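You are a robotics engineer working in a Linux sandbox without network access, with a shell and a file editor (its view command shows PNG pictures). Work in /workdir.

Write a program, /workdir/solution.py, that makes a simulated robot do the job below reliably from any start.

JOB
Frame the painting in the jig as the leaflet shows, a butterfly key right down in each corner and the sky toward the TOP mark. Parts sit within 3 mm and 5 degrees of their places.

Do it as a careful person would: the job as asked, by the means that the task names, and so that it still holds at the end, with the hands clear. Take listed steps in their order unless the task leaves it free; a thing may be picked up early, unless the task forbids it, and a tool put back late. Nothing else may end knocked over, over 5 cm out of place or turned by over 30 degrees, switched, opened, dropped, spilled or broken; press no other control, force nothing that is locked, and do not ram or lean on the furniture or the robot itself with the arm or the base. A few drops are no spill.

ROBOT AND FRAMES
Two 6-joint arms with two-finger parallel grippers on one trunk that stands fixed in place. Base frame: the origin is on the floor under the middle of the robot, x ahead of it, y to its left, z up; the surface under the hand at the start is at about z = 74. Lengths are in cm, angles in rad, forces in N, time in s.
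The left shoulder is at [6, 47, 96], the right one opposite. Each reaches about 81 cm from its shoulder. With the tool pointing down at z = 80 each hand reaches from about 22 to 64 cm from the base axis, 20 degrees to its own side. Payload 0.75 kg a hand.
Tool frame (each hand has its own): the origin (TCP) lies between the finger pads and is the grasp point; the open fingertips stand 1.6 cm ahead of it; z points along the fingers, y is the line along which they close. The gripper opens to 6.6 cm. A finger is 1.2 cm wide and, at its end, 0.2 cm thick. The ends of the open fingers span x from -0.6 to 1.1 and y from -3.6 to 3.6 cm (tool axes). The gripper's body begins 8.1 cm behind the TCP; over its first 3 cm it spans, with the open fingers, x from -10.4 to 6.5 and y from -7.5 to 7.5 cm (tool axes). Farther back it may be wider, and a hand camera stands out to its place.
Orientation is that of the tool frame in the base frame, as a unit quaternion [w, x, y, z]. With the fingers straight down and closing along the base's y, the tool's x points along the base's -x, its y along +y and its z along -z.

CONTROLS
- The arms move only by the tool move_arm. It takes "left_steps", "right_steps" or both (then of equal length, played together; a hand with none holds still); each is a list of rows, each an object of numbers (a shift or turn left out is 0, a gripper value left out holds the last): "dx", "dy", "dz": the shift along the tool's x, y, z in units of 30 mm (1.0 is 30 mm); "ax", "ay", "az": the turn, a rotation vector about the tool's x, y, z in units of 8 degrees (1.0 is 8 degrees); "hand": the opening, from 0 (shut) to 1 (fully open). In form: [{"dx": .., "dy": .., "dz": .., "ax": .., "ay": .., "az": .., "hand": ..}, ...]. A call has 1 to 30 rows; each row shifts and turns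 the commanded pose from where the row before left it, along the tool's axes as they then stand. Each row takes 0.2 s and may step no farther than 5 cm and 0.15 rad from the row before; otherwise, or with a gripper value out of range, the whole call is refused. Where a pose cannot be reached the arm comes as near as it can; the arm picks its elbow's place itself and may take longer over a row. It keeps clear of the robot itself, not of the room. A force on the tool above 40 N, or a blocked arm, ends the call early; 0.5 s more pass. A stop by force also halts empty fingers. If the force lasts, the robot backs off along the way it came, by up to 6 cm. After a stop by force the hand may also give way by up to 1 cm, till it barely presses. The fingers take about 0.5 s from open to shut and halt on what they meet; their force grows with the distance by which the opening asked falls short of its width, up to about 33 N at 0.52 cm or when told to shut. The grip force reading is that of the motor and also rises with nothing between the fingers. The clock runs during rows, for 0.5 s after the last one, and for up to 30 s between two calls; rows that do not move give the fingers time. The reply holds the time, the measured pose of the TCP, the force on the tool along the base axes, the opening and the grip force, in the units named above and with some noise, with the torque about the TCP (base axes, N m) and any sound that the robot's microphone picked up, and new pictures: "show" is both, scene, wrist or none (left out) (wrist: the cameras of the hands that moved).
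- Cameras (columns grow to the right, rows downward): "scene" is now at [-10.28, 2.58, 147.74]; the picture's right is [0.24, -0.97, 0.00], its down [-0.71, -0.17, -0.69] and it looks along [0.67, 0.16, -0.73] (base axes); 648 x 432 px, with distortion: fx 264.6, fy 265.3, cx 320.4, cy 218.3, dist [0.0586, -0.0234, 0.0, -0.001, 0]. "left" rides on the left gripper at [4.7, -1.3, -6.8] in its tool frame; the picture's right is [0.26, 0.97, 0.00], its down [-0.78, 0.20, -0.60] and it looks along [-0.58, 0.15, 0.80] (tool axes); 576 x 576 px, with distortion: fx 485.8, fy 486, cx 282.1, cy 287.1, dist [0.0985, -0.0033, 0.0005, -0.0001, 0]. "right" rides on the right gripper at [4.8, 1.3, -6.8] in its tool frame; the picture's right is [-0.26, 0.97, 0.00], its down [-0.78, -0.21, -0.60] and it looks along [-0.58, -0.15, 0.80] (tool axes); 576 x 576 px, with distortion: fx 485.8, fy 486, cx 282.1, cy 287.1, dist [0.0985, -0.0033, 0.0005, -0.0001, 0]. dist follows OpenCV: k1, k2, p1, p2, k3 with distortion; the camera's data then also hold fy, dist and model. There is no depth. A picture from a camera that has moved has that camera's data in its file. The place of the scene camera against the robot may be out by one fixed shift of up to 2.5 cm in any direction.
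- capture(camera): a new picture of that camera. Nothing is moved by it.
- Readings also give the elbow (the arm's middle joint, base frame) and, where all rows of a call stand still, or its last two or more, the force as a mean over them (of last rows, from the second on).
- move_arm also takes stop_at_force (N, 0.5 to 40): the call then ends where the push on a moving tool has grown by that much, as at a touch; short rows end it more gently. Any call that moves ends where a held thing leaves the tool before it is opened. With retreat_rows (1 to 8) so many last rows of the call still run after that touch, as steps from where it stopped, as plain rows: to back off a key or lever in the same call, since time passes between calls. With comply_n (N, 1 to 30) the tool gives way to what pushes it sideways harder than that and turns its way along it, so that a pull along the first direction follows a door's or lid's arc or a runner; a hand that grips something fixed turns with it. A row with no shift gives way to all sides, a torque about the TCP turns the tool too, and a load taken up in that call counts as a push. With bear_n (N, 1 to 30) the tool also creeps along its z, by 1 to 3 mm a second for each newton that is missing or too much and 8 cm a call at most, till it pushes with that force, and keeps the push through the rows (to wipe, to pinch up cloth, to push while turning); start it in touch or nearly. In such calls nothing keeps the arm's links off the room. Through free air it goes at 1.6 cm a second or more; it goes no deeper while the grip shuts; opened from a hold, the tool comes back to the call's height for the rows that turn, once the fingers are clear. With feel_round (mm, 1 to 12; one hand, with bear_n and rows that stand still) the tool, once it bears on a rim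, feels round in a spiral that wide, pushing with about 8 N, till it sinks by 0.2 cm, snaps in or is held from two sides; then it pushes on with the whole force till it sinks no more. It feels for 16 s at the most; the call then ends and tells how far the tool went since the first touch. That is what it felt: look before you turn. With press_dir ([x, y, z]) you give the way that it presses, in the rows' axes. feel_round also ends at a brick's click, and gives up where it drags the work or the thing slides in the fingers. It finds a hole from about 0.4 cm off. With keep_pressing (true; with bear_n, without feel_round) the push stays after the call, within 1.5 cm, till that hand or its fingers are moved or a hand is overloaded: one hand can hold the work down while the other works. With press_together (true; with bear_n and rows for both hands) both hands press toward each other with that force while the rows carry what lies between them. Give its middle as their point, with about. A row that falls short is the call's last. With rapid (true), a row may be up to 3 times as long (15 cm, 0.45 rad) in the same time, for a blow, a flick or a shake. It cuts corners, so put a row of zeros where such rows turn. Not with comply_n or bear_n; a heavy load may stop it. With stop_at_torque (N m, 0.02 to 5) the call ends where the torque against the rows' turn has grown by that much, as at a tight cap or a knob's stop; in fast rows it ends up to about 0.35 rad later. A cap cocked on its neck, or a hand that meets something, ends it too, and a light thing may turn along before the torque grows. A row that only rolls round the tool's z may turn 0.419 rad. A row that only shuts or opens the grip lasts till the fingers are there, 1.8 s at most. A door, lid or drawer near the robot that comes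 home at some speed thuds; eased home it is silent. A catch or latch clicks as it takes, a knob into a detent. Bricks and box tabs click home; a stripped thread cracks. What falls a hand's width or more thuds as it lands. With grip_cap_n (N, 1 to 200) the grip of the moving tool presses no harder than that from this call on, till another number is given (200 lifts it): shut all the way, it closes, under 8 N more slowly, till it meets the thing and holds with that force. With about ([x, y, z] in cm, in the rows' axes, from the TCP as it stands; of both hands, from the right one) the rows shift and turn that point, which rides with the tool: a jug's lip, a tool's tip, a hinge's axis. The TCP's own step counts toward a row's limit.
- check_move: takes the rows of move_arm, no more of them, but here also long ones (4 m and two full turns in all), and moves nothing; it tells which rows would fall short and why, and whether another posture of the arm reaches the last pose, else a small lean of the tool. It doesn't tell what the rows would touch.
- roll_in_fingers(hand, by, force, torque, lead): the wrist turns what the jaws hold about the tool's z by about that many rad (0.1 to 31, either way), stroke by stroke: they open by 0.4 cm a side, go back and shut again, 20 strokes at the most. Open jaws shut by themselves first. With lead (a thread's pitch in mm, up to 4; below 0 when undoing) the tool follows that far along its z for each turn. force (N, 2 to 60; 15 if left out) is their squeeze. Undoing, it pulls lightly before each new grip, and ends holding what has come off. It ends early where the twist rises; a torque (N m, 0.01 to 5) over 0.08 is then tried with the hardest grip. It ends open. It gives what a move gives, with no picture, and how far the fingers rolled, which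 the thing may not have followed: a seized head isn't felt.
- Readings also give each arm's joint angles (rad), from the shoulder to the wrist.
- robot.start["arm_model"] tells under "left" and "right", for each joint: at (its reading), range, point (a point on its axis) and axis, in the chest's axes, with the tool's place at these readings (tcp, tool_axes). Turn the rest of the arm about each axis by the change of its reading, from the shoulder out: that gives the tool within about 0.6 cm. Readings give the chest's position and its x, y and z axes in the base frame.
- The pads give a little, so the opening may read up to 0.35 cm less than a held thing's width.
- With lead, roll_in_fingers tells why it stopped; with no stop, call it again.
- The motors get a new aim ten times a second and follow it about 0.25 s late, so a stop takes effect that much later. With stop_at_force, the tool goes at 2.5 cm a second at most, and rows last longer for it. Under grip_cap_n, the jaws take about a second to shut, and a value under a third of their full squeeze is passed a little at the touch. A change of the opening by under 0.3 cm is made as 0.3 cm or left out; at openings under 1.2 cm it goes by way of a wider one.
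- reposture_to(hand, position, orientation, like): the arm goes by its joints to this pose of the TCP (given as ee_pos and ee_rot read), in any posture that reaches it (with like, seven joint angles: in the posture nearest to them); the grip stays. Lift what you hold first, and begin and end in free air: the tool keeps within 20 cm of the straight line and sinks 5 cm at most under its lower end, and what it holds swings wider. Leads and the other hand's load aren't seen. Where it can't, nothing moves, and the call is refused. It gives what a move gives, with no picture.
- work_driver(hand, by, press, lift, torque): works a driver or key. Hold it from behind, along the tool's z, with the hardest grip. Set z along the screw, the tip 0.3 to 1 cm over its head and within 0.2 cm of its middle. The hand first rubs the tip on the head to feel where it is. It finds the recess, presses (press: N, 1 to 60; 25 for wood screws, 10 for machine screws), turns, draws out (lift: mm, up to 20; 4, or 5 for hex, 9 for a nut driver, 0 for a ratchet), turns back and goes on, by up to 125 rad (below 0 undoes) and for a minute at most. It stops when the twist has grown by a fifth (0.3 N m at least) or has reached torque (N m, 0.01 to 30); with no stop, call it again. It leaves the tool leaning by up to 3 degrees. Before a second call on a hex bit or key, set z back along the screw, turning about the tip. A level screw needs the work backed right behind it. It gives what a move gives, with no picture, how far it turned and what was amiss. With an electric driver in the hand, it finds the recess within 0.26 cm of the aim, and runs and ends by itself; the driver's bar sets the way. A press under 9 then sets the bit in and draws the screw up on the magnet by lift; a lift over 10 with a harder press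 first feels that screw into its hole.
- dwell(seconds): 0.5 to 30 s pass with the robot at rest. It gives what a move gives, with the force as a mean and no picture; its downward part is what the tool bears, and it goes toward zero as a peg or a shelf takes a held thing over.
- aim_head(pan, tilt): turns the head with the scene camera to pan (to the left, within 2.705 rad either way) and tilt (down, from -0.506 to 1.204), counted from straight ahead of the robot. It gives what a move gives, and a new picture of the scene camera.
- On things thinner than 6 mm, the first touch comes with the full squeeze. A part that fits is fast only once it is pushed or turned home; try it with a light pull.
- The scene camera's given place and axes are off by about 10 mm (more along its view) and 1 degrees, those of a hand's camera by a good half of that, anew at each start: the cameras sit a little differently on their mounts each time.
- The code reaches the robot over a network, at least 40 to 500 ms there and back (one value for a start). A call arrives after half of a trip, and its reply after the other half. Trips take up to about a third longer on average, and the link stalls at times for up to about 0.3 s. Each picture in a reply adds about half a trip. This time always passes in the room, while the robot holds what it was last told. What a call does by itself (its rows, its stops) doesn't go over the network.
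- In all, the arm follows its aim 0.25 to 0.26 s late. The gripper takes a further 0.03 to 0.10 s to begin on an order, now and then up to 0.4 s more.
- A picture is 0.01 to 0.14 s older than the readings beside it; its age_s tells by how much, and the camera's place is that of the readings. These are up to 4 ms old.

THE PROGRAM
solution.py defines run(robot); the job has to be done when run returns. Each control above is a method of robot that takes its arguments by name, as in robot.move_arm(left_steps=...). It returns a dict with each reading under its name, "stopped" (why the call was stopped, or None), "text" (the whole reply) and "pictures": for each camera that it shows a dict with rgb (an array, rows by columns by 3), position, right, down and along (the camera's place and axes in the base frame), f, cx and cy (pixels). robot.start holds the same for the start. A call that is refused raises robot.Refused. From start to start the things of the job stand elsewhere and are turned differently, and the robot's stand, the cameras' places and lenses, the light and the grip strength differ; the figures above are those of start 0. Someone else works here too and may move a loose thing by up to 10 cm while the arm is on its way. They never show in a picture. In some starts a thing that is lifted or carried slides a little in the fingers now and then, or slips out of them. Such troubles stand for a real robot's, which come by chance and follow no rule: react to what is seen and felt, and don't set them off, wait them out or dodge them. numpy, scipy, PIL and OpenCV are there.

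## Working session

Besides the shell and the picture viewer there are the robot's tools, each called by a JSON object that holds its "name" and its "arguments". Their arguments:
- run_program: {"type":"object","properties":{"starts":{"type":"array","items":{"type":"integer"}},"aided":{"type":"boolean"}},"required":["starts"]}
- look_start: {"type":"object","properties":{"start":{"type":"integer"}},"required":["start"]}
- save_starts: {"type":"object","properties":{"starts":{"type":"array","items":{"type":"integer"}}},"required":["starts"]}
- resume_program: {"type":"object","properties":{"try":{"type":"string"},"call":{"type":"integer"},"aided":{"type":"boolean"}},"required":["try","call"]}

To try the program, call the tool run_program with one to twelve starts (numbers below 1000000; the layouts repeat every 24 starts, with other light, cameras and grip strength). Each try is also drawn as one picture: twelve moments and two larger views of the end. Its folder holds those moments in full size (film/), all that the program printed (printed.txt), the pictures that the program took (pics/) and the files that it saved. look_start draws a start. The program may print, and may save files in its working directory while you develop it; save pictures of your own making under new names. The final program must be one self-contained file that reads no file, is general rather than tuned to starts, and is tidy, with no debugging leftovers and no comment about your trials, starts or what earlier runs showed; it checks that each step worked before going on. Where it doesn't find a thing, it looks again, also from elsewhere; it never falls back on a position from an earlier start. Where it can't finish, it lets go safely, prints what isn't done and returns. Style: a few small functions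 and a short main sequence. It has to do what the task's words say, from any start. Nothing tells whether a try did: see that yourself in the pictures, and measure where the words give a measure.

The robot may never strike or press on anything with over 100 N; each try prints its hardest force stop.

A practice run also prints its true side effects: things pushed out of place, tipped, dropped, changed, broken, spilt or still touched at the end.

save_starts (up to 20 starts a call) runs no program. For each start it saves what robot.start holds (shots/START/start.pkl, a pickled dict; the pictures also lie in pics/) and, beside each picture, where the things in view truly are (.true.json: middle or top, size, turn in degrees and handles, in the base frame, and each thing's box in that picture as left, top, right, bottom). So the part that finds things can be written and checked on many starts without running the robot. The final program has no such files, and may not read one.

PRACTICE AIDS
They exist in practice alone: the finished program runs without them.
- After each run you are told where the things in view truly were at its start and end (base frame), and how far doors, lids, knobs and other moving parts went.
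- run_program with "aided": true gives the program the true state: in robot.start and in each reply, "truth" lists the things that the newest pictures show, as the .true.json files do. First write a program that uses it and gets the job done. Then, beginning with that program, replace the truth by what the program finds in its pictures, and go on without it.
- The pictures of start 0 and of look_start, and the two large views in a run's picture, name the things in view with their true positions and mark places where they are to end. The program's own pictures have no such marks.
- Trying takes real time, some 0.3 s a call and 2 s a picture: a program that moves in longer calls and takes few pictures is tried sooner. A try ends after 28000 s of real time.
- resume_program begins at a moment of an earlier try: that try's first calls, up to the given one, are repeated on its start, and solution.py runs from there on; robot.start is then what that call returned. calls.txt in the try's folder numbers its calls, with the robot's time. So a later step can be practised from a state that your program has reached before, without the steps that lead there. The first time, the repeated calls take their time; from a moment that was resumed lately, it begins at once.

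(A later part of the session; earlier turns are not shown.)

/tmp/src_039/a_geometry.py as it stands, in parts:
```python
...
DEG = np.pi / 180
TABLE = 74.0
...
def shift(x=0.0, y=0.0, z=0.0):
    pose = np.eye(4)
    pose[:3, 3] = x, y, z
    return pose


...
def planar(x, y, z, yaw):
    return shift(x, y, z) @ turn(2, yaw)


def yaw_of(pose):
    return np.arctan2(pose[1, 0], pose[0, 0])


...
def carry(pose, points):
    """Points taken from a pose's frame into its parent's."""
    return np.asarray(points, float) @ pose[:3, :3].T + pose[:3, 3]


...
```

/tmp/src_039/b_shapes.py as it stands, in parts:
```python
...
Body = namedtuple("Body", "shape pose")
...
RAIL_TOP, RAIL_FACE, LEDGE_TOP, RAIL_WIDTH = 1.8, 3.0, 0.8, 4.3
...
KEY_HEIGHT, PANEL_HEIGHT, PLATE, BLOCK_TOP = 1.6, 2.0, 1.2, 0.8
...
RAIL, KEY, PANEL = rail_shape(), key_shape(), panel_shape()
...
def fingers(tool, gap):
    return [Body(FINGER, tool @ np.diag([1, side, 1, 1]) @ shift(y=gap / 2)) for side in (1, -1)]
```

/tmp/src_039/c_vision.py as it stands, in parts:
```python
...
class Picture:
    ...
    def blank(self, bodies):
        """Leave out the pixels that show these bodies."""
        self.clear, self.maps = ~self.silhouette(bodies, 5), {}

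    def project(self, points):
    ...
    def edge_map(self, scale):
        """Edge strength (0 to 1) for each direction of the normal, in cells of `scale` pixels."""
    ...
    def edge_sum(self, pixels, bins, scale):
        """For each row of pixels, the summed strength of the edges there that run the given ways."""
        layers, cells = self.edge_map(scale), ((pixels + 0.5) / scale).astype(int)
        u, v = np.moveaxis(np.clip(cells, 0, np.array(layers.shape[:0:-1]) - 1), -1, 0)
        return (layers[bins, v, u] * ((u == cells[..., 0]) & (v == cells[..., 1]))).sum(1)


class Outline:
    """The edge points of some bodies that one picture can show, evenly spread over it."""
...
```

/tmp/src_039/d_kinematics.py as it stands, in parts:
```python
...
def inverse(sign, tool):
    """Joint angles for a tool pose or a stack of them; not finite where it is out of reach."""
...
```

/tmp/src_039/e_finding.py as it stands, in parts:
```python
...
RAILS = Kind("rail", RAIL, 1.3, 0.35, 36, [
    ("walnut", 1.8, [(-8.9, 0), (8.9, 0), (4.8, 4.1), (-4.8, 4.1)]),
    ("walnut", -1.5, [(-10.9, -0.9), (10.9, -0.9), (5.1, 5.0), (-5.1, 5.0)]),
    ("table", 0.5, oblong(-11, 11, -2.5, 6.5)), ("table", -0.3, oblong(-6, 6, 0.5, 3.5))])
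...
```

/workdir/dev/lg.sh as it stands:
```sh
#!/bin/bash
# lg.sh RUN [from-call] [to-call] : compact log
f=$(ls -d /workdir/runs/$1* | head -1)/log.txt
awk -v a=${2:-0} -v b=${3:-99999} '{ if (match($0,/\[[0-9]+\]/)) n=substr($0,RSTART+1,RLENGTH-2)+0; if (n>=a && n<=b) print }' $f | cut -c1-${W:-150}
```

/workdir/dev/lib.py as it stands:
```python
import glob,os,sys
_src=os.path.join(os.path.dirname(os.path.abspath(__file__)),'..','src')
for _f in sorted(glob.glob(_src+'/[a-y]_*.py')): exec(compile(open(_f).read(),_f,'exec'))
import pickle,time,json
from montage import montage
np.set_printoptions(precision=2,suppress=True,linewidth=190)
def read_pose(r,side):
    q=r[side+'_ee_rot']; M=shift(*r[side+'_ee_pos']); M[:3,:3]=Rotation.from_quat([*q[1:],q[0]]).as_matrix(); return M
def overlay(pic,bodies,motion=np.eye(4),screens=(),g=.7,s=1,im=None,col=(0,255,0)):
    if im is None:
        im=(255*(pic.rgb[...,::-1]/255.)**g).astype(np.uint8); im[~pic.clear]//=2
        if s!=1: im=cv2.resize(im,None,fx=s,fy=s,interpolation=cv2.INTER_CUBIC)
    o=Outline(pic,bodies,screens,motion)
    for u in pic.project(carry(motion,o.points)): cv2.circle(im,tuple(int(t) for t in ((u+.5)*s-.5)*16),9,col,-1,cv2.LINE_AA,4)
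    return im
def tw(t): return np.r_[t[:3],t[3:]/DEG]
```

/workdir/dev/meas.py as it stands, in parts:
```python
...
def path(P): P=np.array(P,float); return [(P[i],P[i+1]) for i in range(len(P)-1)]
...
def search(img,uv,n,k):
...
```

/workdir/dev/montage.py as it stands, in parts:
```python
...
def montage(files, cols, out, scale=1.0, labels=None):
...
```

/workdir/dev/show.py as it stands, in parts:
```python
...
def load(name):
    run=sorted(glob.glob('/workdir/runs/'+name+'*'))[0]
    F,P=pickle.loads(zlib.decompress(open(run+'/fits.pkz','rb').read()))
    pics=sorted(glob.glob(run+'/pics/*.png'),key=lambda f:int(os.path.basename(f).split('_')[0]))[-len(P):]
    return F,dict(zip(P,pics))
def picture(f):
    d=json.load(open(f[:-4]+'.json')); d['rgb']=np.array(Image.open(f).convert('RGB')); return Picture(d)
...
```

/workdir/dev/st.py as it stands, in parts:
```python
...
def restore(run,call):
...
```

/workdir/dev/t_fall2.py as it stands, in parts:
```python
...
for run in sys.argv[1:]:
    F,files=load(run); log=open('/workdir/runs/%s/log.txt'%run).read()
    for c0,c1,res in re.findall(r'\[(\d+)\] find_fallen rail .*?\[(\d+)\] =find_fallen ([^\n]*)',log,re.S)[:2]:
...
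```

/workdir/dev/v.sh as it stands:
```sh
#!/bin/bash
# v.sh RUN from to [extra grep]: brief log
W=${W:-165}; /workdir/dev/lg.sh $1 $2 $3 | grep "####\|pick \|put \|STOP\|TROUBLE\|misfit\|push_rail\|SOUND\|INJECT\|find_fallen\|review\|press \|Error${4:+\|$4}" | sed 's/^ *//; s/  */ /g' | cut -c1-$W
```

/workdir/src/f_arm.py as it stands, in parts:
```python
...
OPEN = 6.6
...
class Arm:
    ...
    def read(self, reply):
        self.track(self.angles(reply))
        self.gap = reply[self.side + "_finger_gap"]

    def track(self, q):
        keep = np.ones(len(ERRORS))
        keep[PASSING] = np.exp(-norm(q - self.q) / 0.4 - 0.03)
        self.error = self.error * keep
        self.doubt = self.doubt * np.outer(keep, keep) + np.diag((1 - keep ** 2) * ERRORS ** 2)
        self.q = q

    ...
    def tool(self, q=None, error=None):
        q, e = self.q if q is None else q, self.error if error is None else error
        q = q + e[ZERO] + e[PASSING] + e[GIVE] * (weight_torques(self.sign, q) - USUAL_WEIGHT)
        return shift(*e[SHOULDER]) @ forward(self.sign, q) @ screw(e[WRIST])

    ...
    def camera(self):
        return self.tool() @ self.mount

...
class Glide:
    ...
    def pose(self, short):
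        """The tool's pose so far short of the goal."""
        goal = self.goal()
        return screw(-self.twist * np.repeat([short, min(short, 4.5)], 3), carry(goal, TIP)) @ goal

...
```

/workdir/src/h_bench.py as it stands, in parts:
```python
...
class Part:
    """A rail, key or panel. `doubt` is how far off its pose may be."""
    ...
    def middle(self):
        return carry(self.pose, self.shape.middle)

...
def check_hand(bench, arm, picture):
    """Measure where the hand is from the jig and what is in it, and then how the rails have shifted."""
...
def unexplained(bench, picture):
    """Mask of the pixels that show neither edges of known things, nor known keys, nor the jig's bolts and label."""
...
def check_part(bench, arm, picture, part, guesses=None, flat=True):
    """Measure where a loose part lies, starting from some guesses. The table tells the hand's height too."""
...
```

View /workdir/dev/m.png

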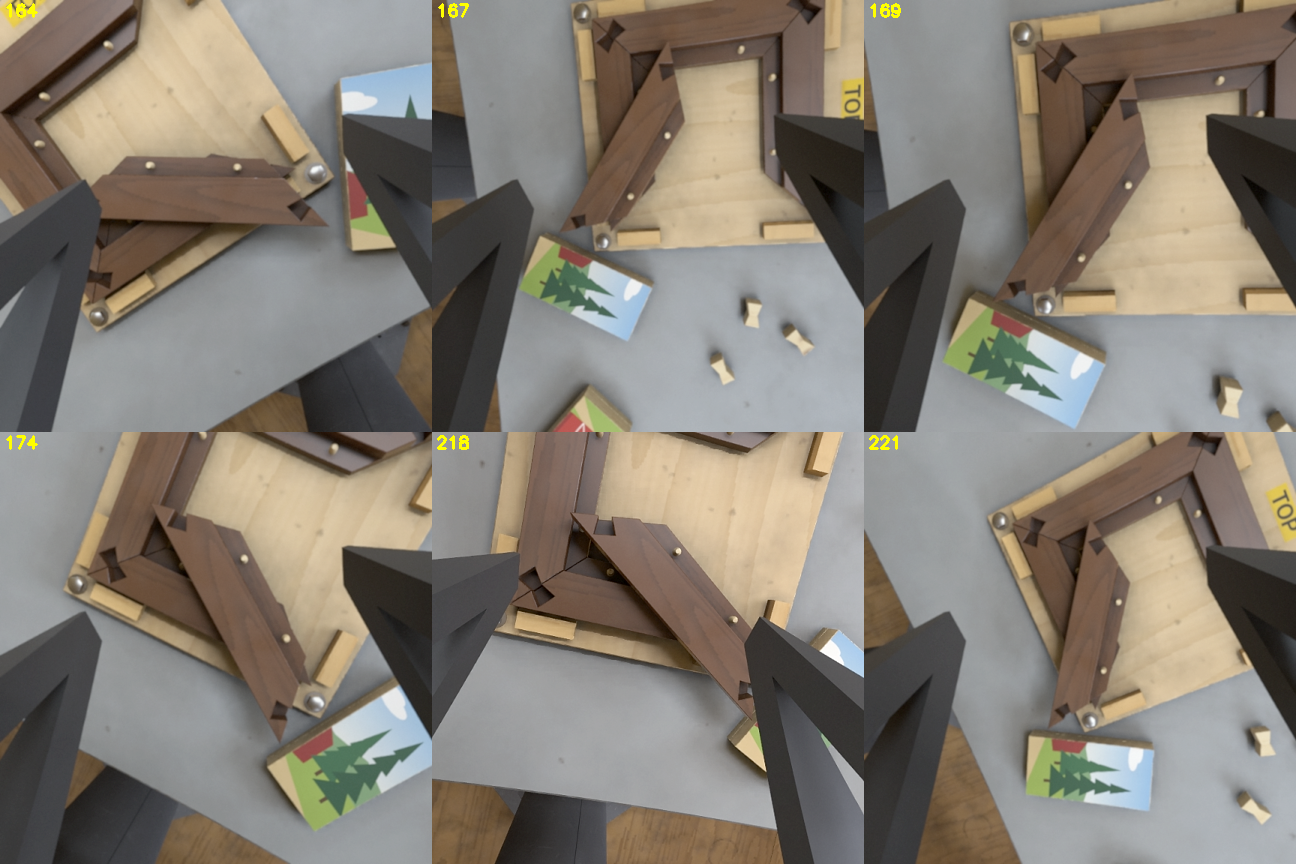

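```bash
cd /workdir; grep -H "find_fallen rail\|find_fallen barn\|find_fallen spruce" runs/*/log.txt | sed 's/  */ /g; s/runs\///; s/\/log.txt//' | while read l; do echo "$l"; done | cut -c1-90 | awk '{print}' | column -c 200 | head -50; ls dev/t_fall*.py; cat dev/t_fall2.py | head -50
```

```text
dev/t_fall.py
dev/t_fall2.py
"""t_fall2.py RUN...: replay the search for a lost rail on the saved pictures"""
from st import *
from show import load, picture
import re
for run in sys.argv[1:]:
    F,files=load(run); log=open('/workdir/runs/%s/log.txt'%run).read()
    for c0,c1,res in re.findall(r'\[(\d+)\] find_fallen rail .*?\[(\d+)\] =find_fallen ([^\n]*)',log,re.S)[:2]:
        print(run,c0,res.split('|')[0][:110])
        for c in [c for c in sorted(files) if int(c0)<c<=int(c1)]:
            b=restore(run,int(c0)); lost=b.fallen[-1]; pic=picture(files[c]); arm=b.arms['right' in files[c]]
            arm.track(inverse(arm.sign,pic.pose@inv(arm.given_mount))); pic.pose=arm.camera(); pic.blank(fingers(arm.tool(),OPEN)); t=time.time()
            check_hand(b,arm,pic)
            alike=[x for x in b.known() if x.shape is RAIL]
            print('   ',c,[('%.2f'%s,P[:2,3].round(),round(yaw_of(P)/DEG)) for s,P in spot(pic,DARK_RAILS,round_about(lost.middle(),14),b.extent,alike,TABLE+PLATE,3)])
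            for n,(doubt,guesses) in enumerate(fallen_guesses(b,pic,lost)):
                p=Part(lost.kind,guesses[0],doubt)
                if check_part(b,arm,pic,p,guesses,flat=False): print('      found',n,p.pose[:3,3],yaw_of(p.pose)/DEG,np.arccos(p.pose[2,2].clip(-1,1))/DEG,'%.0fs'%(time.time()-t),flush=True); b.loose.append(p)bash: column: command not found
```

```bash
cd /workdir; dev/v.sh 041_start164 225 560 "let_go\|=line_up" | cut -c1-140 | head -90
```

```text
[249] TROUBLE the key cannot be lined up
[249] #### fill top right key t=512 real=657
[250] put table (53.00 -16.00 74.00 y75.0 t0.0)
[259] =line_up (52.92 -16.03 74.94 y74.9 t0.5) truth []
[260] let_go (53.04 -16.03 73.99 y74.9 t0.1)
[262] review ['top rail', 'bottom rail', 'left rail', 'right rail']
[266] =misfit [0.33 0. ] off (0.32 -0.05 0.00 y-0.1 t0.0) []
[269] =misfit [0.09 0. ] off (-0.05 -0.06 0.00 y-0.0 t0.0) []
[273] =misfit [0.12 0. ] off (0.09 -0.07 0.00 y-0.1 t0.0) []
[274] =misfit [0.2 0. ] off (-0.05 0.08 0.00 y0.7 t0.0) []
[274] pick right key (53.04 -16.03 74.00 y74.9 t0.0) tilt 20 x 0.2 w 1.1 h 0.9
[291] put top right key (54.25 -8.70 75.80 y44.7 t0.0)
[294] TROUBLE a rail in the jig has been shifted
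[294] #### fill right rail t=613 real=804
[294] put table (53.00 -16.00 74.00 y15.0 t0.0)
[303] =line_up (52.87 -15.96 74.95 y15.0 t0.4) truth []
[304] let_go (52.94 -15.92 73.99 y15.2 t0.2)
[306] review ['top rail', 'bottom rail', 'left rail']
[309] =misfit [0.39 0. ] off (0.36 -0.09 0.00 y-0.2 t0.0) []
[309] TROUBLE the top rail does not sit right
[309] #### fill top rail t=646 real=855
[309] find_fallen rail [46.62 -8.1 76.1 ]
[311] =find_fallen ['(55.92 -1.04 75.20 y89.1 t0.0) mid [53.77 -1.01 76.1 ]', '(47.24 -10.77 75.78 y-0.1 t12.4) mid [47.24 -8.48 76.2 ]'] | 
[311] =misfit [0.39 0. ] off (0.36 -0.09 0.00 y-0.2 t0.0) []
[314] =misfit [0.39 0. ] off (0.36 -0.10 0.00 y-0.2 t0.0) []
[314] #### fill top rail t=657 real=875
[314] =misfit [0.39 0. ] off (0.36 -0.10 0.00 y-0.2 t0.0) []
[317] =misfit [0.4 0. ] off (0.37 -0.10 0.00 y-0.2 t0.0) []
[317] =misfit [0.4 0. ] off (0.37 -0.10 0.00 y-0.2 t0.0) []
[317] #### fill right rail t=662 real=885
[317] =misfit [0.79 0.58] off (0.58 -0.43 0.58 y0.6 t12.4) []
[317] pick right rail (47.24 -10.77 75.78 y-0.1 t12.4) tilt -24 x 0.4 w 3.0 h 1.8
[334] put right rail (46.66 -10.34 75.20 y-0.7 t0.0)
[342] =line_up (46.62 -10.62 77.19 y-0.7 t0.4) truth []
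[343] let_go (46.55 -10.14 75.11 y-0.8 t0.4)
[347] =misfit [0.18 0. ] off (-0.01 0.13 0.00 y0.3 t0.0) []
[347] #### fill top right key t=721 real=941
[347] pick right key (52.94 -15.92 74.00 y15.2 t0.0) tilt 20 x 0.2 w 1.1 h 0.9
[363] put top right key (54.24 -8.69 75.80 y44.6 t0.0)
[384] =line_up (54.29 -8.78 77.24 y44.7 t0.3) truth []
[386] let_go (54.19 -8.73 76.35 y44.1 t0.2)
[388] press 18 [54.28 -8.66 77.6 ]
[400] =misfit [0.04 0. ] off (0.02 -0.02 0.00 y-0.5 t0.0) []
[400] #### fill top left key t=825 real=1068
[400] pick right key (70.40 -38.18 74.00 y133.1 t0.0) tilt -40 x 0.0 w 2.2 h 1.1
[418] put table (55.00 -22.00 74.00 y165.0 t0.0)
[427] =line_up (55.11 -22.08 74.96 y165.0 t0.4) truth []
[428] let_go (55.09 -21.93 73.98 y165.1 t0.5)
[430] pick right key (55.09 -21.93 74.00 y165.1 t0.0) tilt -10 x -0.0 w 2.2 h 0.6
[447] put table (31.00 -6.00 74.00 y-120.0 t0.0)
[456] =line_up (31.04 -6.05 75.00 y-120.0 t0.6) truth []
[457] let_go (30.92 -6.04 73.98 y-119.6 t0.2)
[459] pick left key (30.92 -6.04 74.00 y-119.6 t0.0) tilt 28 x 0.3 w 1.1 h 1.0
[478] put top left key (54.41 6.39 75.80 y-46.0 t0.0)
[488] =line_up (54.41 6.36 77.19 y-45.0 t0.3) truth []
[490] let_go (54.41 6.39 76.98 y-45.2 t19.3)
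[492] press 18 [54.42 6.31 77.6 ]
[512] #### fill top left key t=1054 real=1299
[512] find_fallen key [54.38 6.28 76.6 ]
[514] =find_fallen ['(54.50 6.52 77.07 y131.4 t55.7) mid [53.99 6.1 77.52]'] | truth []
[514] =misfit [1.21 1.74] off (-0.00 -0.43 1.27 y-3.4 t55.7) []
[514] pick left key (54.50 6.52 77.07 y131.4 t55.7) tilt 20 x 0.0 w 2.2 h 0.9 skew [ -0. -0. -24.]
[523] put table (53.00 18.00 74.00 y-165.0 t0.0)
[530] =line_up (52.99 17.99 75.19 y-164.7 t0.5) truth []
[531] let_go (53.16 17.93 73.97 y-165.1 t0.4)
[533] pick left key (53.16 17.94 74.00 y-165.1 t0.0) tilt 28 x -0.3 w 1.1 h 1.0
[549] put top left key (54.34 6.16 75.80 y134.5 t0.0)
```

```bash
cd /workdir; W=150 dev/lg.sh 041_start164 205 249 | sed 's/  */ /g' | grep -v "align R \|align J " | head -70;  W=150 dev/lg.sh 041_start164 478 512 | sed 's/  */ /g' | grep -v "align R \|align J " | head -70
```

```text
 [205] =fingers_to 1.57 -> 1.57
 [206] =fingers_to 0.00 -> 0.97
[207] put top right key (54.28 -8.96 75.80 y44.3 t0.0)
 [208] =align K pic208 s0.68 n163 d[-0.08 0.05 0.06] r[ 0.2 -0.3 0.1]
 [208] =align JRRRR pic208 s0.66 n422 d[ 0.04 -0.04 -0.01] r[ 0. -0.1 0. ]
 [209] =route r q[ 0.65 0.98 0.79 -0.05 1.05 -0.11] miss [ 2. 5. 12. 4. 7. -3.]
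 [210] =align K pic210 s0.57 n164 d[0.03 0.1 0.04] r[-0.3 -0.5 0.1]
 [210] =align K pic210 s0.57 n165 d[0.04 0.1 0.03] r[-0.3 -0.5 0. ]
 [210] =align K pic210 s0.57 n163 d[0.03 0.1 0.03] r[-0.3 -0.5 0.1]
 [210] =align JRRRR pic210 s0.56 n716 d[0.19 0.18 0.02] r[ 0.4 -0.3 -0.1]
 [211] =to r 2.0 off [0.14 0.05 0.31] [-0. -0.3 0.3] F[0. 0. 2.]
 [212] =align K pic212 s0.60 n164 d[0. 0.09 0.06] r[-0.2 -0.3 -0.1]
 [212] =align K pic212 s0.61 n154 d[-0. 0.08 0.06] r[-0.3 -0.1 -0.2]
 [212] =align K pic212 s0.62 n163 d[0.01 0.09 0.05] r[-0.2 -0.3 -0.3]
 [212] =align JRRRR pic212 s0.53 n681 d[ 0.07 0.01 -0.11] r[-0.1 -0.1 -0.2]
 [213] =to r 0.8 off [-0.01 0.02 -0.02] [-0. 0.1 -0. ] F[1. 1. 1.]
 [214] =align K pic214 s0.68 n161 d[-0.02 0.07 0.08] r[-0.5 -0. -0.4]
 [214] =align JRRRR pic214 s0.52 n686 d[0.02 0.05 0.01] r[ 0.2 -0.1 0. ]
 [216] =to r 0.8 off [-0. 0.03 -0.1 ] [ 0. -0.2 0.1] F[3. 2. 6.]
 [217] =align K pic217 s0.69 n163 d[-0.01 0.07 0.07] r[-0.3 0. -0.4]
 [217] =align JRRRR pic217 s0.53 n711 d[ 0.07 0.02 -0.08] r[-0.2 -0.1 -0.2]
 [217] =line_up (54.23 -8.72 77.10 y44.7 t0.1) truth []
 [217] on r 0.8 off [-0.05 0.06 -0.07] [0.3 0. 0.1] F[3. 2. 6.]
 [218] =on r 0.0 off [0.07 0. 0.44] [0.7 0. 0.1] F[-1. 0. 10.]
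 [219] =align K pic219 s0.58 n167 d[0.15 0.25 0.08] r[ 4.4 -2.7 -0.1]
 [219] =align K pic219 s0.69 n167 d[0.12 0.23 0.16] r[ 5.2 -4.2 -0.2]
 [219] =align JRRRR pic219 s0.42 n703 d[0.07 0.12 0.07] r[ 0. 0.5 -0. ]
 [221] =to r 0.8 off [0.09 0.06 0.4 ] [ 0.4 -0.3 -0.1] F[-1. -1. 8.]
 [222] =align K pic222 s0.64 n168 d[-0. -0. 0.] r[ 0. -0.1 -0. ]
 [222] =align K pic222 s0.64 n167 d[ 0. -0. 0.] r[-0. -0.2 -0. ]
 [222] =align K pic222 s0.65 n166 d[ 0. -0. 0.] r[-0. -0.1 -0. ]
 [222] =align JRRRR pic222 s0.33 n663 d[-0.03 -0.08 0.11] r[0.4 0.2 0.3]
 [224] =to r 0.8 off [ 0.18 -0.05 0.4 ] [ 0.4 -0.4 -0.1] F[ 3. 3. 10.]
 [226] =to r 0.8 off [ 0.24 -0.01 0.37] [ 0.2 -0.2 -0.3] F[ 2. 2. 10.]
 [228] =to r 0.8 off [ 0.24 -0. 0.38] [-0. -0.4 -0.1] F[ 2. 2. 11.]
 [230] =to r 0.8 off [0.17 0.02 0.37] [ 0.4 -0.1 -0. ] F[ 0. 1. 12.]
 [232] =to r 0.8 off [ 0.19 -0.06 0.38] [-0. -0.3 0. ] F[ 1. 2. 12.]
 [234] =to r 0.8 off [0.16 0.11 0.37] [ 0. -0.5 -0.1] F[ 1. 0. 14.]
 [236] =to r 0.8 off [-0.04 0.05 0.38] [ 0.3 -0.1 0.1] F[-4. -2. 12.]
 [237] =align K pic237 s0.67 n167 d[-0.01 0. -0. ] r[-0.4 0.4 0.6]
 [237] =align JRRRR pic237 s0.30 n676 d[-0.02 -0.03 0.11] r[ 0.1 0.2 -0. ]
 [239] =to r 0.8 off [0.17 0.03 0.37] [ 0.4 -0.4 -0.1] F[ 3. 0. 16.]
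 [240] =align K pic240 s0.65 n167 d[-0. -0.01 -0. ] r[-0.8 0.4 0. ]
 [240] =align JRRRR pic240 s0.30 n660 d[-0.01 -0.02 0.13] r[ 0. 0.3 -0. ]
 [242] =to r 0.8 off [0.13 0. 0.36] [ 0.1 -0.4 -0. ] F[ 2. 1. 15.]
 [243] =align K pic243 s0.66 n169 d[-0. -0.03 0.01] r[-1.1 0.4 -0.2]
 [243] =align JRRRR pic243 s0.34 n724 d[ 0.28 -0.1 -0.53] r[-0.2 -0.9 0.2]
 [245] =to r 0.8 off [0.05 0.15 0.34] [ 0.2 -0.3 -0.1] F[-1. 1. 18.]
 [246] =align K pic246 s0.67 n169 d[-0.02 -0.01 0.01] r[-1. 0.9 0.7]
 [246] =align JRRRR pic246 s0.35 n677 d[ 0.15 -0.12 -0.24] r[ 0.6 -0.7 0.4]
 [248] =to r 0.8 off [ 0.1 -0.01 0.35] [ 0.3 -0.3 -0.3] F[ 0. 0. 16.]
 [249] =align K pic249 s0.61 n169 d[-0.02 -0.05 0.01] r[-2.7 1. 0.8]
 [249] =align K pic249 s0.62 n168 d[-0.02 -0.06 0.01] r[-2.9 1.1 0.7]
 [249] =align K pic249 s0.62 n166 d[-0.03 -0.05 0.02] r[-2.7 1.3 0.9]
 [249] =align JRRRR pic249 s0.35 n661 d[ 0.11 -0.09 -0.17] r[ 0.6 -0.5 0.4]
 [249] TROUBLE the key cannot be lined up
[249] #### fill top right key t=512 real=657
[478] put top left key (54.41 6.39 75.80 y-46.0 t0.0)
 [479] =align K pic479 s0.66 n159 d[ 0.09 0.04 -0.03] r[0.7 0.5 1.3]
 [479] =align JRRRRK pic479 s0.48 n110 d[-0.06 0.07 -0.09] r[0.1 0.2 0.1]
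 [480] =route l q[ 0.66 0.96 0.86 0.09 0.84 -0.21] miss [-2. -1. 8. 7. 0. -7.]
 [481] =align K pic481 s0.67 n165 d[-0.01 0.11 -0.03] r[0.1 0.3 1.5]
 [481] =align JRRRRK pic481 s0.63 n672 d[ 0.06 0.04 -0.12] r[-0.1 -0.1 -0. ]
 [483] =to l 2.0 off [ 0.12 -0.01 0.12] [-0. -0.1 0.1] F[ 0. -0. 2.]
 [484] =align K pic484 s0.61 n161 d[-0.04 0.1 -0.03] r[-0.3 0.9 0.5]
 [484] =align K pic484 s0.62 n159 d[-0.05 0.1 -0.02] r[-0.2 0.9 0.6]
 [484] =align K pic484 s0.61 n159 d[-0.05 0.1 -0.02] r[-0.3 1. 0.5]
 [484] =align JRRRRK pic484 s0.61 n656 d[ 0.02 0. -0.03] r[ 0. 0. -0.]
 [485] =to l 0.8 off [-0.1 -0.07 -0.13] [-0. -0.1 -0.1] F[-0. -1. 2.]
 [487] =to l 0.8 off [ 0.03 0.09 -0.01] [ 0. 0.2 -0.1] F[1. 0. 1.]
 [488] =align K pic488 s0.65 n168 d[-0.02 0.11 -0.02] r[0.1 0.4 1.5]
 [488] =align K pic488 s0.65 n167 d[-0.02 0.11 -0.02] r[0.2 0.4 1.6]
 [488] =align K pic488 s0.65 n161 d[-0.02 0.11 -0.02] r[0.2 0.3 1.5]
 [488] =align JRRRRK pic488 s0.60 n551 d[-0. 0.01 -0.06] r[ 0. -0. -0.]
 [488] =line_up (54.41 6.36 77.19 y-45.0 t0.3) truth []
 [488] on l 0.8 off [-0. -0.02 0.01] [ 0.4 -0.4 0.9] F[1. 0. 1.]
 [489] =on l 0.0 off [ 0.18 -0.14 0.17] [ 0.2 -0.9 1.2] F[-1. 2. 4.]
 [490] =align K pic490 s0.26 n148 d[-0.02 0.02 0.03] r[-0.5 0.3 -3.3]
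 [490] =align K pic490 s0.67 n123 d[-0.19 0.32 0.41] r[15.3 12.9 0.5]
 [490] =align JRRRRK pic490 s0.63 n520 d[-0.02 0.03 0.04] r[-0.1 0. -0.2]
 [490] let_go (54.41 6.39 76.98 y-45.2 t19.3)
 [491] =fingers_to 2.13 -> 2.12
[492] press 18 [54.42 6.31 77.6 ]
 [493] =route l q[ 0.75 0.96 0.86 -0.3 0.89 -2.52] miss [ -2. -8. 21. 1. -14. 7.]
 [494] =align JRRRRK pic494 s0.60 n626 d[-0.03 0.07 0. ] r[-0.1 -0.1 -0.3]
 [495] =to l 1.8 off [0.04 0.05 0.1 ] [ 0.2 -0.1 0.1] F[ 1. -1. 2.]
 [496] =to l 0.5 off [ 0.15 -0.3 0.51] [-0.7 -0.5 -0.2] F[ 1. -0. 4.]
 [498] =to l 0.5 off [-0.02 0.2 -0.29] [ 0.4 0.4 -0.1] F[ 2. -0. 3.]
 [500] =to l 0.5 off [-0.02 0.1 -0.29] [ 0. -0.1 0.1] F[ 3. -2. 3.]
 [500] on l 0.5 off [-0.02 0.1 -0.29] [ 0. -0.1 0.1] F[ 3. -2. 3.]
 [501] =on l 0.0 off [0.04 0.11 0.16] [-0.1 0.1 0.1] F[-0. 3. 3.]
 [501] bear 18 [54.46 6.42 77.76]
 [503] =bear 76.99 [54.77 7.13 77.03]
[505] =fingers_to 6.60 -> 6.59
[506] =align JRRRRK pic506 s0.48 n1112 d[ 0. 0.02 -0.02] r[ 0.6 -0.4 0.1]
[506] =align K pic506 s0.28 n142 d[-0.01 0.03 0. ] r[0. 0. 0.2]
[506] =align K pic506 s0.28 n146 d[-0.03 0.05 -0. ] r[ 0.4 0.2 -0.4]
[508] =route l q[0.6 0.9 0.93 0.25 0.84 2.57] miss [-5. -6. 2. 7. -6. -9.]
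[509] =align JRRRRK pic509 s0.64 n1145 d[ 0.03 0.05 -0.09] r[ 0.5 0.1 -0. ]
[509] =align K pic509 s0.30 n122 d[-0.02 0.01 0. ] r[ 0. 0. -0.2]
[509] =align K pic509 s0.29 n120 d[-0.01 0.01 -0. ] r[ 0. -0.5 -0.4]
[511] =route l q[ 0.72 0.77 0.93 -0.26 0.97 -2.67] miss [ -1. -8. 14. 2. -13. -0.]
[512] =align JRRRRK pic512 s0.65 n1650 d[0.07 0.06 0.04] r[ 0.2 -0.2 -0. ]
[512] =align K pic512 s0.37 n82 d[-0.03 0. 0. ] r[ 0. 0. -0.1]
[512] =align K pic512 s0.37 n82 d[-0.02 0.01 -0. ] r[-0.1 -0.2 -0. ]
[512] #### fill top left key t=1054 real=1299
[512] find_fallen key [54.38 6.28 76.6 ]
```

```bash
cd /workdir; grep -H "\] find_fallen rail\|\] find_fallen barn\|\] find_fallen spruce" runs/*/log.txt | sed 's/  */ /g; s/runs\///; s/\/log.txt//; s/find_fallen //; s/_start/_/' | paste -sd' ' | fold -w 220
```

```text
031_48:[71] rail [46.36 6.72 79.98] 031_48:[121] rail [50. 15.96 82.19] 031_61:[107] rail [50.62 6.99 81.97] 031_61:[114] rail [43.54 -0.72 75.86] 031_61:[510] rail [57.54 -0.65 77.81] 031_61:[738] rail [56.72 -0.46 77.5
4] 031_61:[825] rail [57.5 -0.58 77.86] 031_61:[858] rail [58.57 -2.14 76.01] 031_68:[57] rail [56.07 -3.5 78.04] 031_68:[119] rail [45.83 -2.48 77.26] 032_77:[92] rail [38.14 18.52 77.46] 032_78:[506] barn panel [52.53 
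1.16 78.33] 032_79:[89] rail [38.79 -9.71 78.31] 032_81:[116] rail [45. 10.16 79.28] 032_81:[493] spruce panel [37.97 -0.85 82.83] 033_100:[472] barn panel [ 45.91 -25.42 80.45] 033_107:[191] rail [ 50.4 -11.42 80.4 ] 03
3_109:[529] spruce panel [ 51.66 -11.87 79.98] 033_110:[89] rail [45.66 -5.64 77.32] 033_113:[46] rail [34.38 29.92 77.89] 033_113:[118] rail [46.93 18.35 80.32] 033_113:[750] rail [44.99 14.58 80.65] 033_113:[904] rail 
[50.32 5.49 80.77] 033_113:[1063] rail [37.98 -4.58 79.67] 033_113:[1084] rail [37.96 1.92 80.05] 035_117:[686] rail [50.15 6.48 76.1 ] 035_118:[174] rail [39.35 4.3 79.61] 035_118:[674] spruce panel [ 35.67 -21.8 78.16]
 035_134:[65] rail [53.73 -1.51 76.1 ] 035_134:[199] rail [59.45 27.97 79.63] 035_134:[220] rail [52.34 26.16 75.21] 035_134:[234] rail [48.14 26.01 75.59] 036_140:[467] barn panel [47.23 0.79 81.73] 036_141:[120] rail [
53.95 19.03 78.93] 036_142:[78] rail [37.09 -1.79 78.08] 039_147:[150] rail [53.43 28.34 99.64] 039_147:[188] rail [31.38 10.28 78.02] 039_152:[83] rail [37.24 36.67 86.62] 041_164:[309] rail [46.62 -8.1 76.1 ] 041_165:[
162] rail [45.74 -5.26 82.59] 041_165:[167] rail [44.35 -1.53 76.1 ] 041_165:[216] rail [44.35 -1.53 76.1 ] 041_166:[443] barn panel [43.42 -1.69 78.01]
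```

```bash
cd /workdir; cat > dev/t_letgo.py <<'EOF'
import glob,re,sys
import numpy as np
rows=[]
for f in sorted(sum((glob.glob('runs/%s_*/log.txt'%r) for r in sys.argv[1:]),[])):
    t=open(f).read()
    for m in re.finditer(r'\[(\d+)\] put (\w+ \w+) key [^\n]*\n(.*?)(?=\n *\[\d+\] (?:put|####))',t,re.S):
        g=re.search(r'let_go \(\S+ \S+ (\S+) y\S+ t(\S+)\)',m[3])
        if not g: continue
        ok=re.search(r'=misfit \[(\S+) +(\S+)',m[3]); n=len(re.findall(r'\] press ',m[3]))
        rows.append((float(g[1]),float(g[2]),n,bool(ok) and float(ok[1])<.3,f[5:17],m[1]))
rows.sort()
print(len(rows),np.percentile([r[0] for r in rows],[5,25,50,75,90]),np.percentile([r[1] for r in rows],[50,90,97]))
for r in rows:
    if r[0]>76.6 or r[1]>5 or r[2]!=1 or not r[3]: print(r)
# stops in a row that stayed too high
import collections; c=collections.Counter()
for f in sorted(sum((glob.glob('runs/%s_*/log.txt'%r) for r in sys.argv[1:]),[])):
    run=[]
    for l in open(f):
        m=re.search(r'\[(\d+)\] =to \w (\S+) off \[ *(\S+) +(\S+) +([-\d.]+) *\]',l)
        if m and float(m[5])>0.25: run.append((int(m[1]),float(m[5])))
        elif m or re.search(r'\] (pick|put|press) ',l):
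            if sum(min(v,.5) for _,v in run)>0.9: print(f[5:17],run[0][0],[v for _,v in run])
            run=[]
EOF
python3 dev/t_letgo.py 035 036 039 041
```

```text
146 [76.0725 76.2525 76.35   76.42   76.535 ] [0.6   1.9   3.595]
(76.47, 0.1, 1, False, '035_start117', '479')
(76.52, 0.2, 1, False, '035_start117', '191')
(76.54, 0.3, 1, False, '036_start138', '336')
(76.62, 0.2, 1, True, '035_start119', '642')
(76.62, 0.9, 1, True, '039_start149', '693')
(76.63, 0.1, 1, True, '035_start122', '313')
(76.63, 0.6, 1, True, '039_start147', '467')
(76.64, 1.9, 1, True, '039_start151', '342')
(76.65, 0.4, 1, True, '036_start144', '441')
(76.66, 0.6, 1, True, '036_start141', '384')
(76.67, 4.6, 1, True, '036_start140', '413')
(76.69, 6.2, 1, True, '039_start154', '456')
(76.78, 17.4, 1, True, '039_start154', '281')
(76.98, 19.3, 1, False, '041_start164', '478')
035_start134 156 [0.64, 0.59, 0.55, 0.56]
039_start152 592 [0.47, 0.46]
041_start164 221 [0.4, 0.4, 0.37, 0.38, 0.37, 0.38, 0.37, 0.38, 0.37, 0.36, 0.34, 0.35]
041_start165 239 [0.58, 0.58]
041_start165 280 [0.72, 0.6]
041_start165 331 [0.62, 0.61]
041_start165 372 [0.64, 0.62]
041_start165 425 [0.75, 0.74]
041_start165 465 [0.66, 0.64]
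041_start165 518 [0.66, 0.67]
041_start165 572 [0.68, 0.63]
041_start165 617 [0.63, 0.6]
041_start165 703 [0.61, 0.59]
041_start165 789 [0.67, 0.66]
041_start165 828 [0.62, 0.6]
```

```bash
cd /workdir/dev; cat > t_fall3.py <<'EOF'
"""cache the pictures of searches for fallen rails, with the bench state"""
from st import *
from show import load, picture
import re
def cases():
    for run in sorted(glob.glob('/workdir/runs/0[34]*_start*')):
        run=os.path.basename(run); f='/workdir/runs/%s/log.txt'%run
        if not os.path.exists(f) or not os.path.exists(f[:-7]+'fits.pkz'): continue
        log=open(f).read()
        found=re.findall(r'\[(\d+)\] find_fallen rail \[([^\]]*)\].*?\[(\d+)\] (=find_fallen [^\n]*|####)',log,re.S)
        if not found: continue
        F,files=load(run)
        for c0,at,c1,res in found:
            if not os.path.exists('/workdir/runs/%s/state_%s.pkz'%(run,c0)): continue
            cs=[c for c in sorted(files) if int(c0)<c<=int(c1)]
            yield run,int(c0),[(c,files[c]) for c in cs],res
def prep(run,c0,f):
    b=restore(run,c0); pic=picture(f); arm=b.arms['right' in f]
    arm.track(inverse(arm.sign,pic.pose@inv(arm.given_mount))); pic.pose=arm.camera(); pic.blank(fingers(arm.tool(),OPEN))
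    try: check_hand(b,arm,pic)
    except Trouble: pass
    return b,arm,pic
if __name__=='__main__':
    out=[]; ims=[]; names=[]
    for run,c0,pics,res in cases():
        b=restore(run,c0)
        if not b.fallen or not pics or norm(b.fallen[-1].middle()[:2]-b.jig.pose[:2,3])>19: continue
        print(len(out),run,c0,[c for c,_ in pics],res.split('|')[0][13:130]); out.append((run,c0,pics))
        ims.append(cv2.resize(cv2.imread(pics[0][1]),(230,230))); names.append(len(out)-1)
    pickle.dump(out,open('railcases.pkl','wb')); montage(ims,6,'m.png',1.0,names)
EOF
python3 t_fall3.py
```

```text
0 031_start48 71 [73] ['(42.37 7.74 74.00 y91.4 t0.0) mid [40.22  7.69 74.9 ]'] 
1 031_start48 121 [123] ['(47.86 21.09 74.00 y8.3 t0.0) mid [47.55 23.22 74.9 ]', '(49.76 20.78 74.00 y-175.1 t0.0) mid [49.95 18.64 74.9 ]']
2 031_start61 107 [109] ['(41.51 -0.77 75.69 y-90.5 t0.6) mid [43.66 -0.79 76.6 ]'] 
3 031_start61 114 [116] ['(50.78 6.81 77.20 y177.2 t4.5) mid [50.65  4.61 77.93]'] 
4 031_start61 510 [512] ['(59.28 -0.99 75.06 y89.5 t0.3) mid [57.13 -0.96 75.96]'] 
5 031_start61 738 [740] ['(59.72 -0.71 74.93 y89.2 t0.6) mid [57.56 -0.68 75.8 ]'] 
6 031_start61 825 [827] ['(56.11 -1.88 75.23 y-90.2 t0.4) mid [58.26 -1.88 76.11]'] 
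7 031_start61 858 [860] ['(59.39 -1.04 74.97 y89.5 t0.5) mid [57.23 -1.03 75.86]'] 
8 031_start68 57 [60] ['(58.03 -2.92 75.19 y110.3 t1.5) mid [55.99 -3.65 76.06]'] 
9 031_start68 119 [121] ['(43.70 -2.33 75.14 y-90.2 t2.2) mid [45.88 -2.35 75.96]'] 
10 032_start79 89 [91] ['(36.73 -9.93 74.98 y-88.0 t0.4) mid [38.88 -9.85 75.88]'] 
11 032_start81 116 [118] ['(42.82 9.56 74.99 y-65.1 t7.0) mid [44.79 10.56 75.75]'] 
12 033_start107 191 [193] ['(50.70 -13.24 76.00 y0.2 t13.7) mid [ 50.7  -10.94  76.36]'] 
13 033_start110 89 [91] ['(43.57 -5.77 75.04 y-89.3 t1.3) mid [45.73 -5.73 75.9 ]'] 
14 033_start113 118 [120] ['(49.46 21.30 75.03 y132.8 t8.1) mid [47.88 19.99 76.14]'] 
15 033_start113 750 [752] [] 
16 033_start113 904 [906, 909] ['(53.29 5.69 75.85 y92.7 t11.9) mid [51.    5.58 76.29]'] 
17 033_start113 1063 [1065, 1068] ['(37.51 -4.48 75.78 y8.8 t1.0) mid [37.16 -2.35 76.67]'] 
18 033_start113 1084 [1086] ['(36.27 -0.28 75.13 y-29.1 t0.2) mid [37.32  1.61 76.03]'] 
19 035_start117 686 [689, 692] ['(50.04 7.97 75.25 y179.8 t1.9) mid [50.03  5.79 76.08]'] 
20 035_start118 174 [176] [] 
21 035_start134 65 [67, 69, 71] [] 
22 036_start142 78 [80] ['(34.69 -1.81 75.19 y-90.6 t1.3) mid [36.85 -1.84 76.06]'] 
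23 039_start147 188 [190] ['(33.43 10.14 74.00 y87.9 t0.0) mid [31.28 10.22 74.9 ]'] 
24 041_start164 309 [311] ['(55.92 -1.04 75.20 y89.1 t0.0) mid [53.77 -1.01 76.1 ]', '(47.24 -10.77 75.78 y-0.1 t12.4) mid [47.24 -8.48 76.2 ]'
25 041_start165 162 [164, 167] 
26 041_start165 167 [169, 172, 174] [] 
27 041_start165 216 [218, 221] ['(43.25 -2.78 76.85 y-124.4 t0.6) mid [45.02 -4.   77.73]'] 
```

View /workdir/dev/m.png

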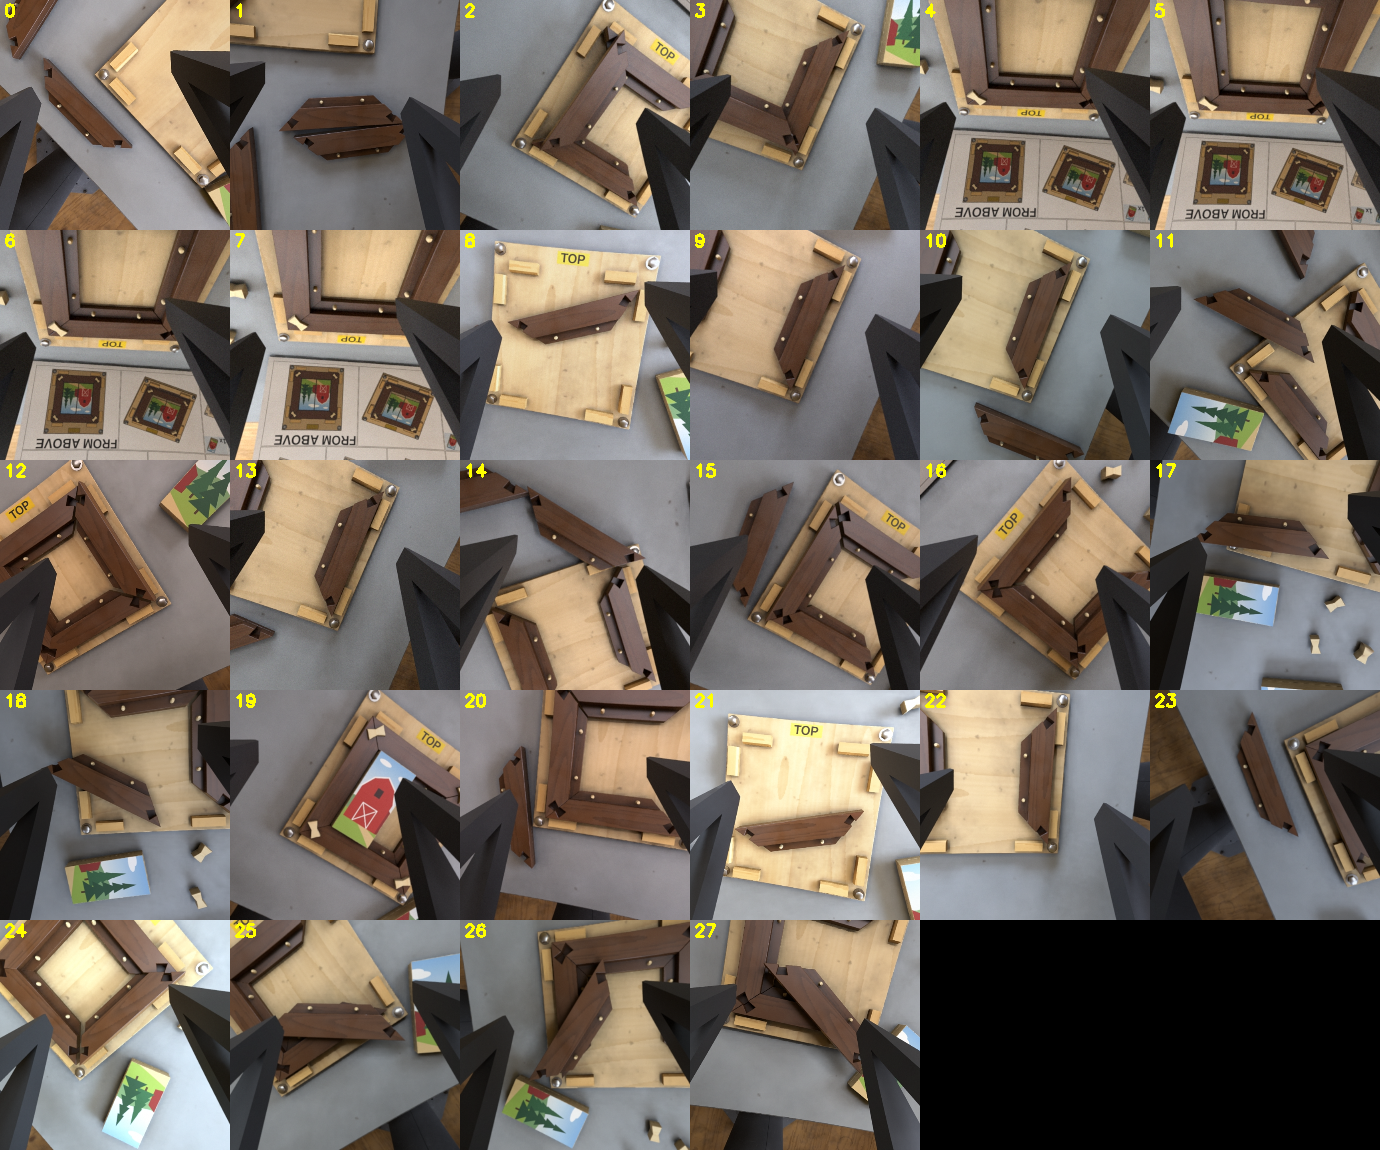

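```bash
cd /workdir/dev; cat > t_fall4.py <<'EOF'
from t_fall3 import *
def level_guesses(picture, shape, near, most=3):
    steps = np.array(list(itertools.product(np.arange(-8, 8.1, 0.5), np.arange(-8, 8.1, 0.5), (0.3, RAIL_TOP))))
    found = []
    for yaw in np.arange(0, 360, 5) * DEG:
        pose = planar(*near[:2], TABLE + PLATE, yaw) @ shift(*-shape.middle[:2])
        outline = Outline(picture, [Body(shape, pose)], [], np.eye(4))
        few = slice(None, None, 1 + len(outline.points) // 80)
        merits = picture.edge_sum(picture.project(outline.points[few] + steps[:, None]), outline.bins[few], 8)
        found.append((merits.max() / (len(outline.bins[few]) + 10), shift(*steps[merits.argmax()]) @ pose))
    return sorted(found, key=lambda f: -f[0])[:most]
C=pickle.load(open('railcases.pkl','rb'))
for i in map(int,sys.argv[1:]):
    run,c0,pics=C[i]
    for c,f in pics:
        b,arm,pic=prep(run,c0,f); lost=b.fallen[-1]; t=time.time()
        mask,rest=unexplained(b,pic),copy.copy(pic); rest.maps={1:pic.edge_map(1)*mask}
        G=level_guesses(rest,RAIL,lost.middle(),4); t=time.time()-t
        p=Part(RAILS,G[0][1],0.6); ok=check_part(b,arm,pic,p,[P for _,P in G],flat=False)
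        print(i,c,' '.join('%.2f@%.0f,%.0f,%.0f,%.0f'%(s,*carry(P,RAIL.middle),yaw_of(P)/DEG) for s,P in G),'%.1fs'%t,ok,'%s %.0f t%.0f'%(p.middle(),yaw_of(p.pose)/DEG,np.arccos(p.pose[2,2].clip(-1,1))/DEG) if ok else '',flush=True)
EOF
(python3 t_fall4.py 25 26 27 2 3 8 11 > /tmp/a.txt &  python3 t_fall4.py 12 14 16 17 18 21 24 > /tmp/b.txt; wait); cat /tmp/a.txt /tmp/b.txt
```

```text
25 164 0.36@45,-4,78,-125 0.32@45,-4,76,-120 0.31@42,1,76,90 0.30@42,-2,78,85 0.8s True [45.07 -3.99 77.76] -124 t0
25 167 0.45@45,-4,78,-125 0.40@45,-4,78,-120 0.36@45,-4,78,-130 0.34@45,-4,76,-115 0.8s True [44.98 -3.99 77.74] -125 t4
26 169 0.43@45,-4,78,-125 0.37@45,-4,78,-120 0.31@45,-4,76,-115 0.31@45,-4,78,-130 1.0s True [45.   -4.03 77.83] -124 t2
26 172 0.44@45,-4,76,-125 0.40@45,-4,76,-120 0.37@42,2,76,-90 0.35@45,-4,76,-130 1.0s True [45.08 -4.   77.76] -124 t1
26 174 0.45@45,-4,78,-125 0.39@45,-4,78,-120 0.35@45,-4,78,-130 0.31@46,-2,78,55 1.1s True [45.04 -4.02 77.76] -124 t1
27 218 0.50@45,-4,76,-125 0.42@45,-4,78,-120 0.37@45,-4,76,-130 0.36@46,-1,76,65 1.0s True [45.03 -4.05 77.76] -124 t1
27 221 0.45@45,-4,78,-125 0.40@45,-4,76,-120 0.38@45,-5,76,-130 0.35@45,-4,76,-115 1.2s True [45.02 -4.   77.71] -124 t0
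2 109 0.38@51,4,78,175 0.37@51,4,78,180 0.30@51,4,76,-175 0.28@50,4,76,170 1.0s False 
3 116 0.31@39,-4,76,-90 0.29@39,-4,78,-95 0.28@38,-6,76,80 0.27@51,4,78,175 1.0s True [50.6   4.63 77.8 ] 178 t4
8 60 0.51@56,-4,76,110 0.44@56,-4,76,115 0.38@56,-3,76,105 0.33@57,-5,76,120 1.0s True [55.99 -3.65 76.04] 110 t1
11 118 0.45@45,10,76,-65 0.37@44,11,76,-60 0.34@45,10,76,-70 0.30@44,12,76,-55 0.8s True [44.79 10.54 75.75] -65 t6
12 193 0.51@51,-11,76,0 0.39@51,-11,76,-5 0.38@51,-11,76,5 0.34@53,-11,76,-10 0.8s True [ 50.72 -10.94  76.41] 0 t14
14 120 0.44@48,20,76,135 0.39@48,20,76,130 0.32@48,20,76,140 0.29@48,21,76,-45 0.9s True [47.88 19.99 76.15] 133 t8
16 906 0.51@51,5,76,95 0.50@51,6,76,90 0.38@51,6,76,85 0.35@51,5,76,100 1.2s True [50.95  5.59 76.34] 93 t12
16 909 0.49@51,5,76,90 0.48@51,5,76,95 0.40@51,6,76,85 0.39@51,5,76,100 1.2s True [50.98  5.59 76.32] 93 t12
17 1065 0.44@37,-3,76,10 0.35@37,-2,76,5 0.33@36,-3,76,15 0.28@37,-3,78,0 1.2s True [37.11 -2.37 76.8 ] 9 t0
17 1068 0.46@37,-3,78,10 0.43@37,-2,76,5 0.37@37,-3,76,15 0.31@37,-3,76,20 1.2s True [37.04 -2.28 76.14] 9 t2
18 1086 0.50@37,1,76,-30 0.43@37,1,76,-25 0.38@38,1,76,-35 0.30@37,1,76,-20 1.1s True [37.31  1.6  76.01] -29 t0
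21 67 0.53@46,-2,76,105 0.42@46,-2,76,100 0.40@46,-2,76,110 0.34@46,-1,76,95 0.9s True [46.17 -1.84 75.93] 106 t1
21 69 0.57@46,-2,76,105 0.47@46,-3,76,110 0.46@46,-2,76,100 0.39@46,-2,76,95 1.1s True [46.17 -1.9  76.16] 105 t2
21 71 0.52@46,-2,76,105 0.43@46,-2,76,110 0.43@46,-2,76,100 0.37@46,-1,76,95 1.0s True [46.16 -1.85 75.92] 106 t1
24 311 0.46@47,-9,76,0 0.41@47,-9,76,5 0.39@47,-9,76,-5 0.34@46,-9,76,10 0.9s False 
```

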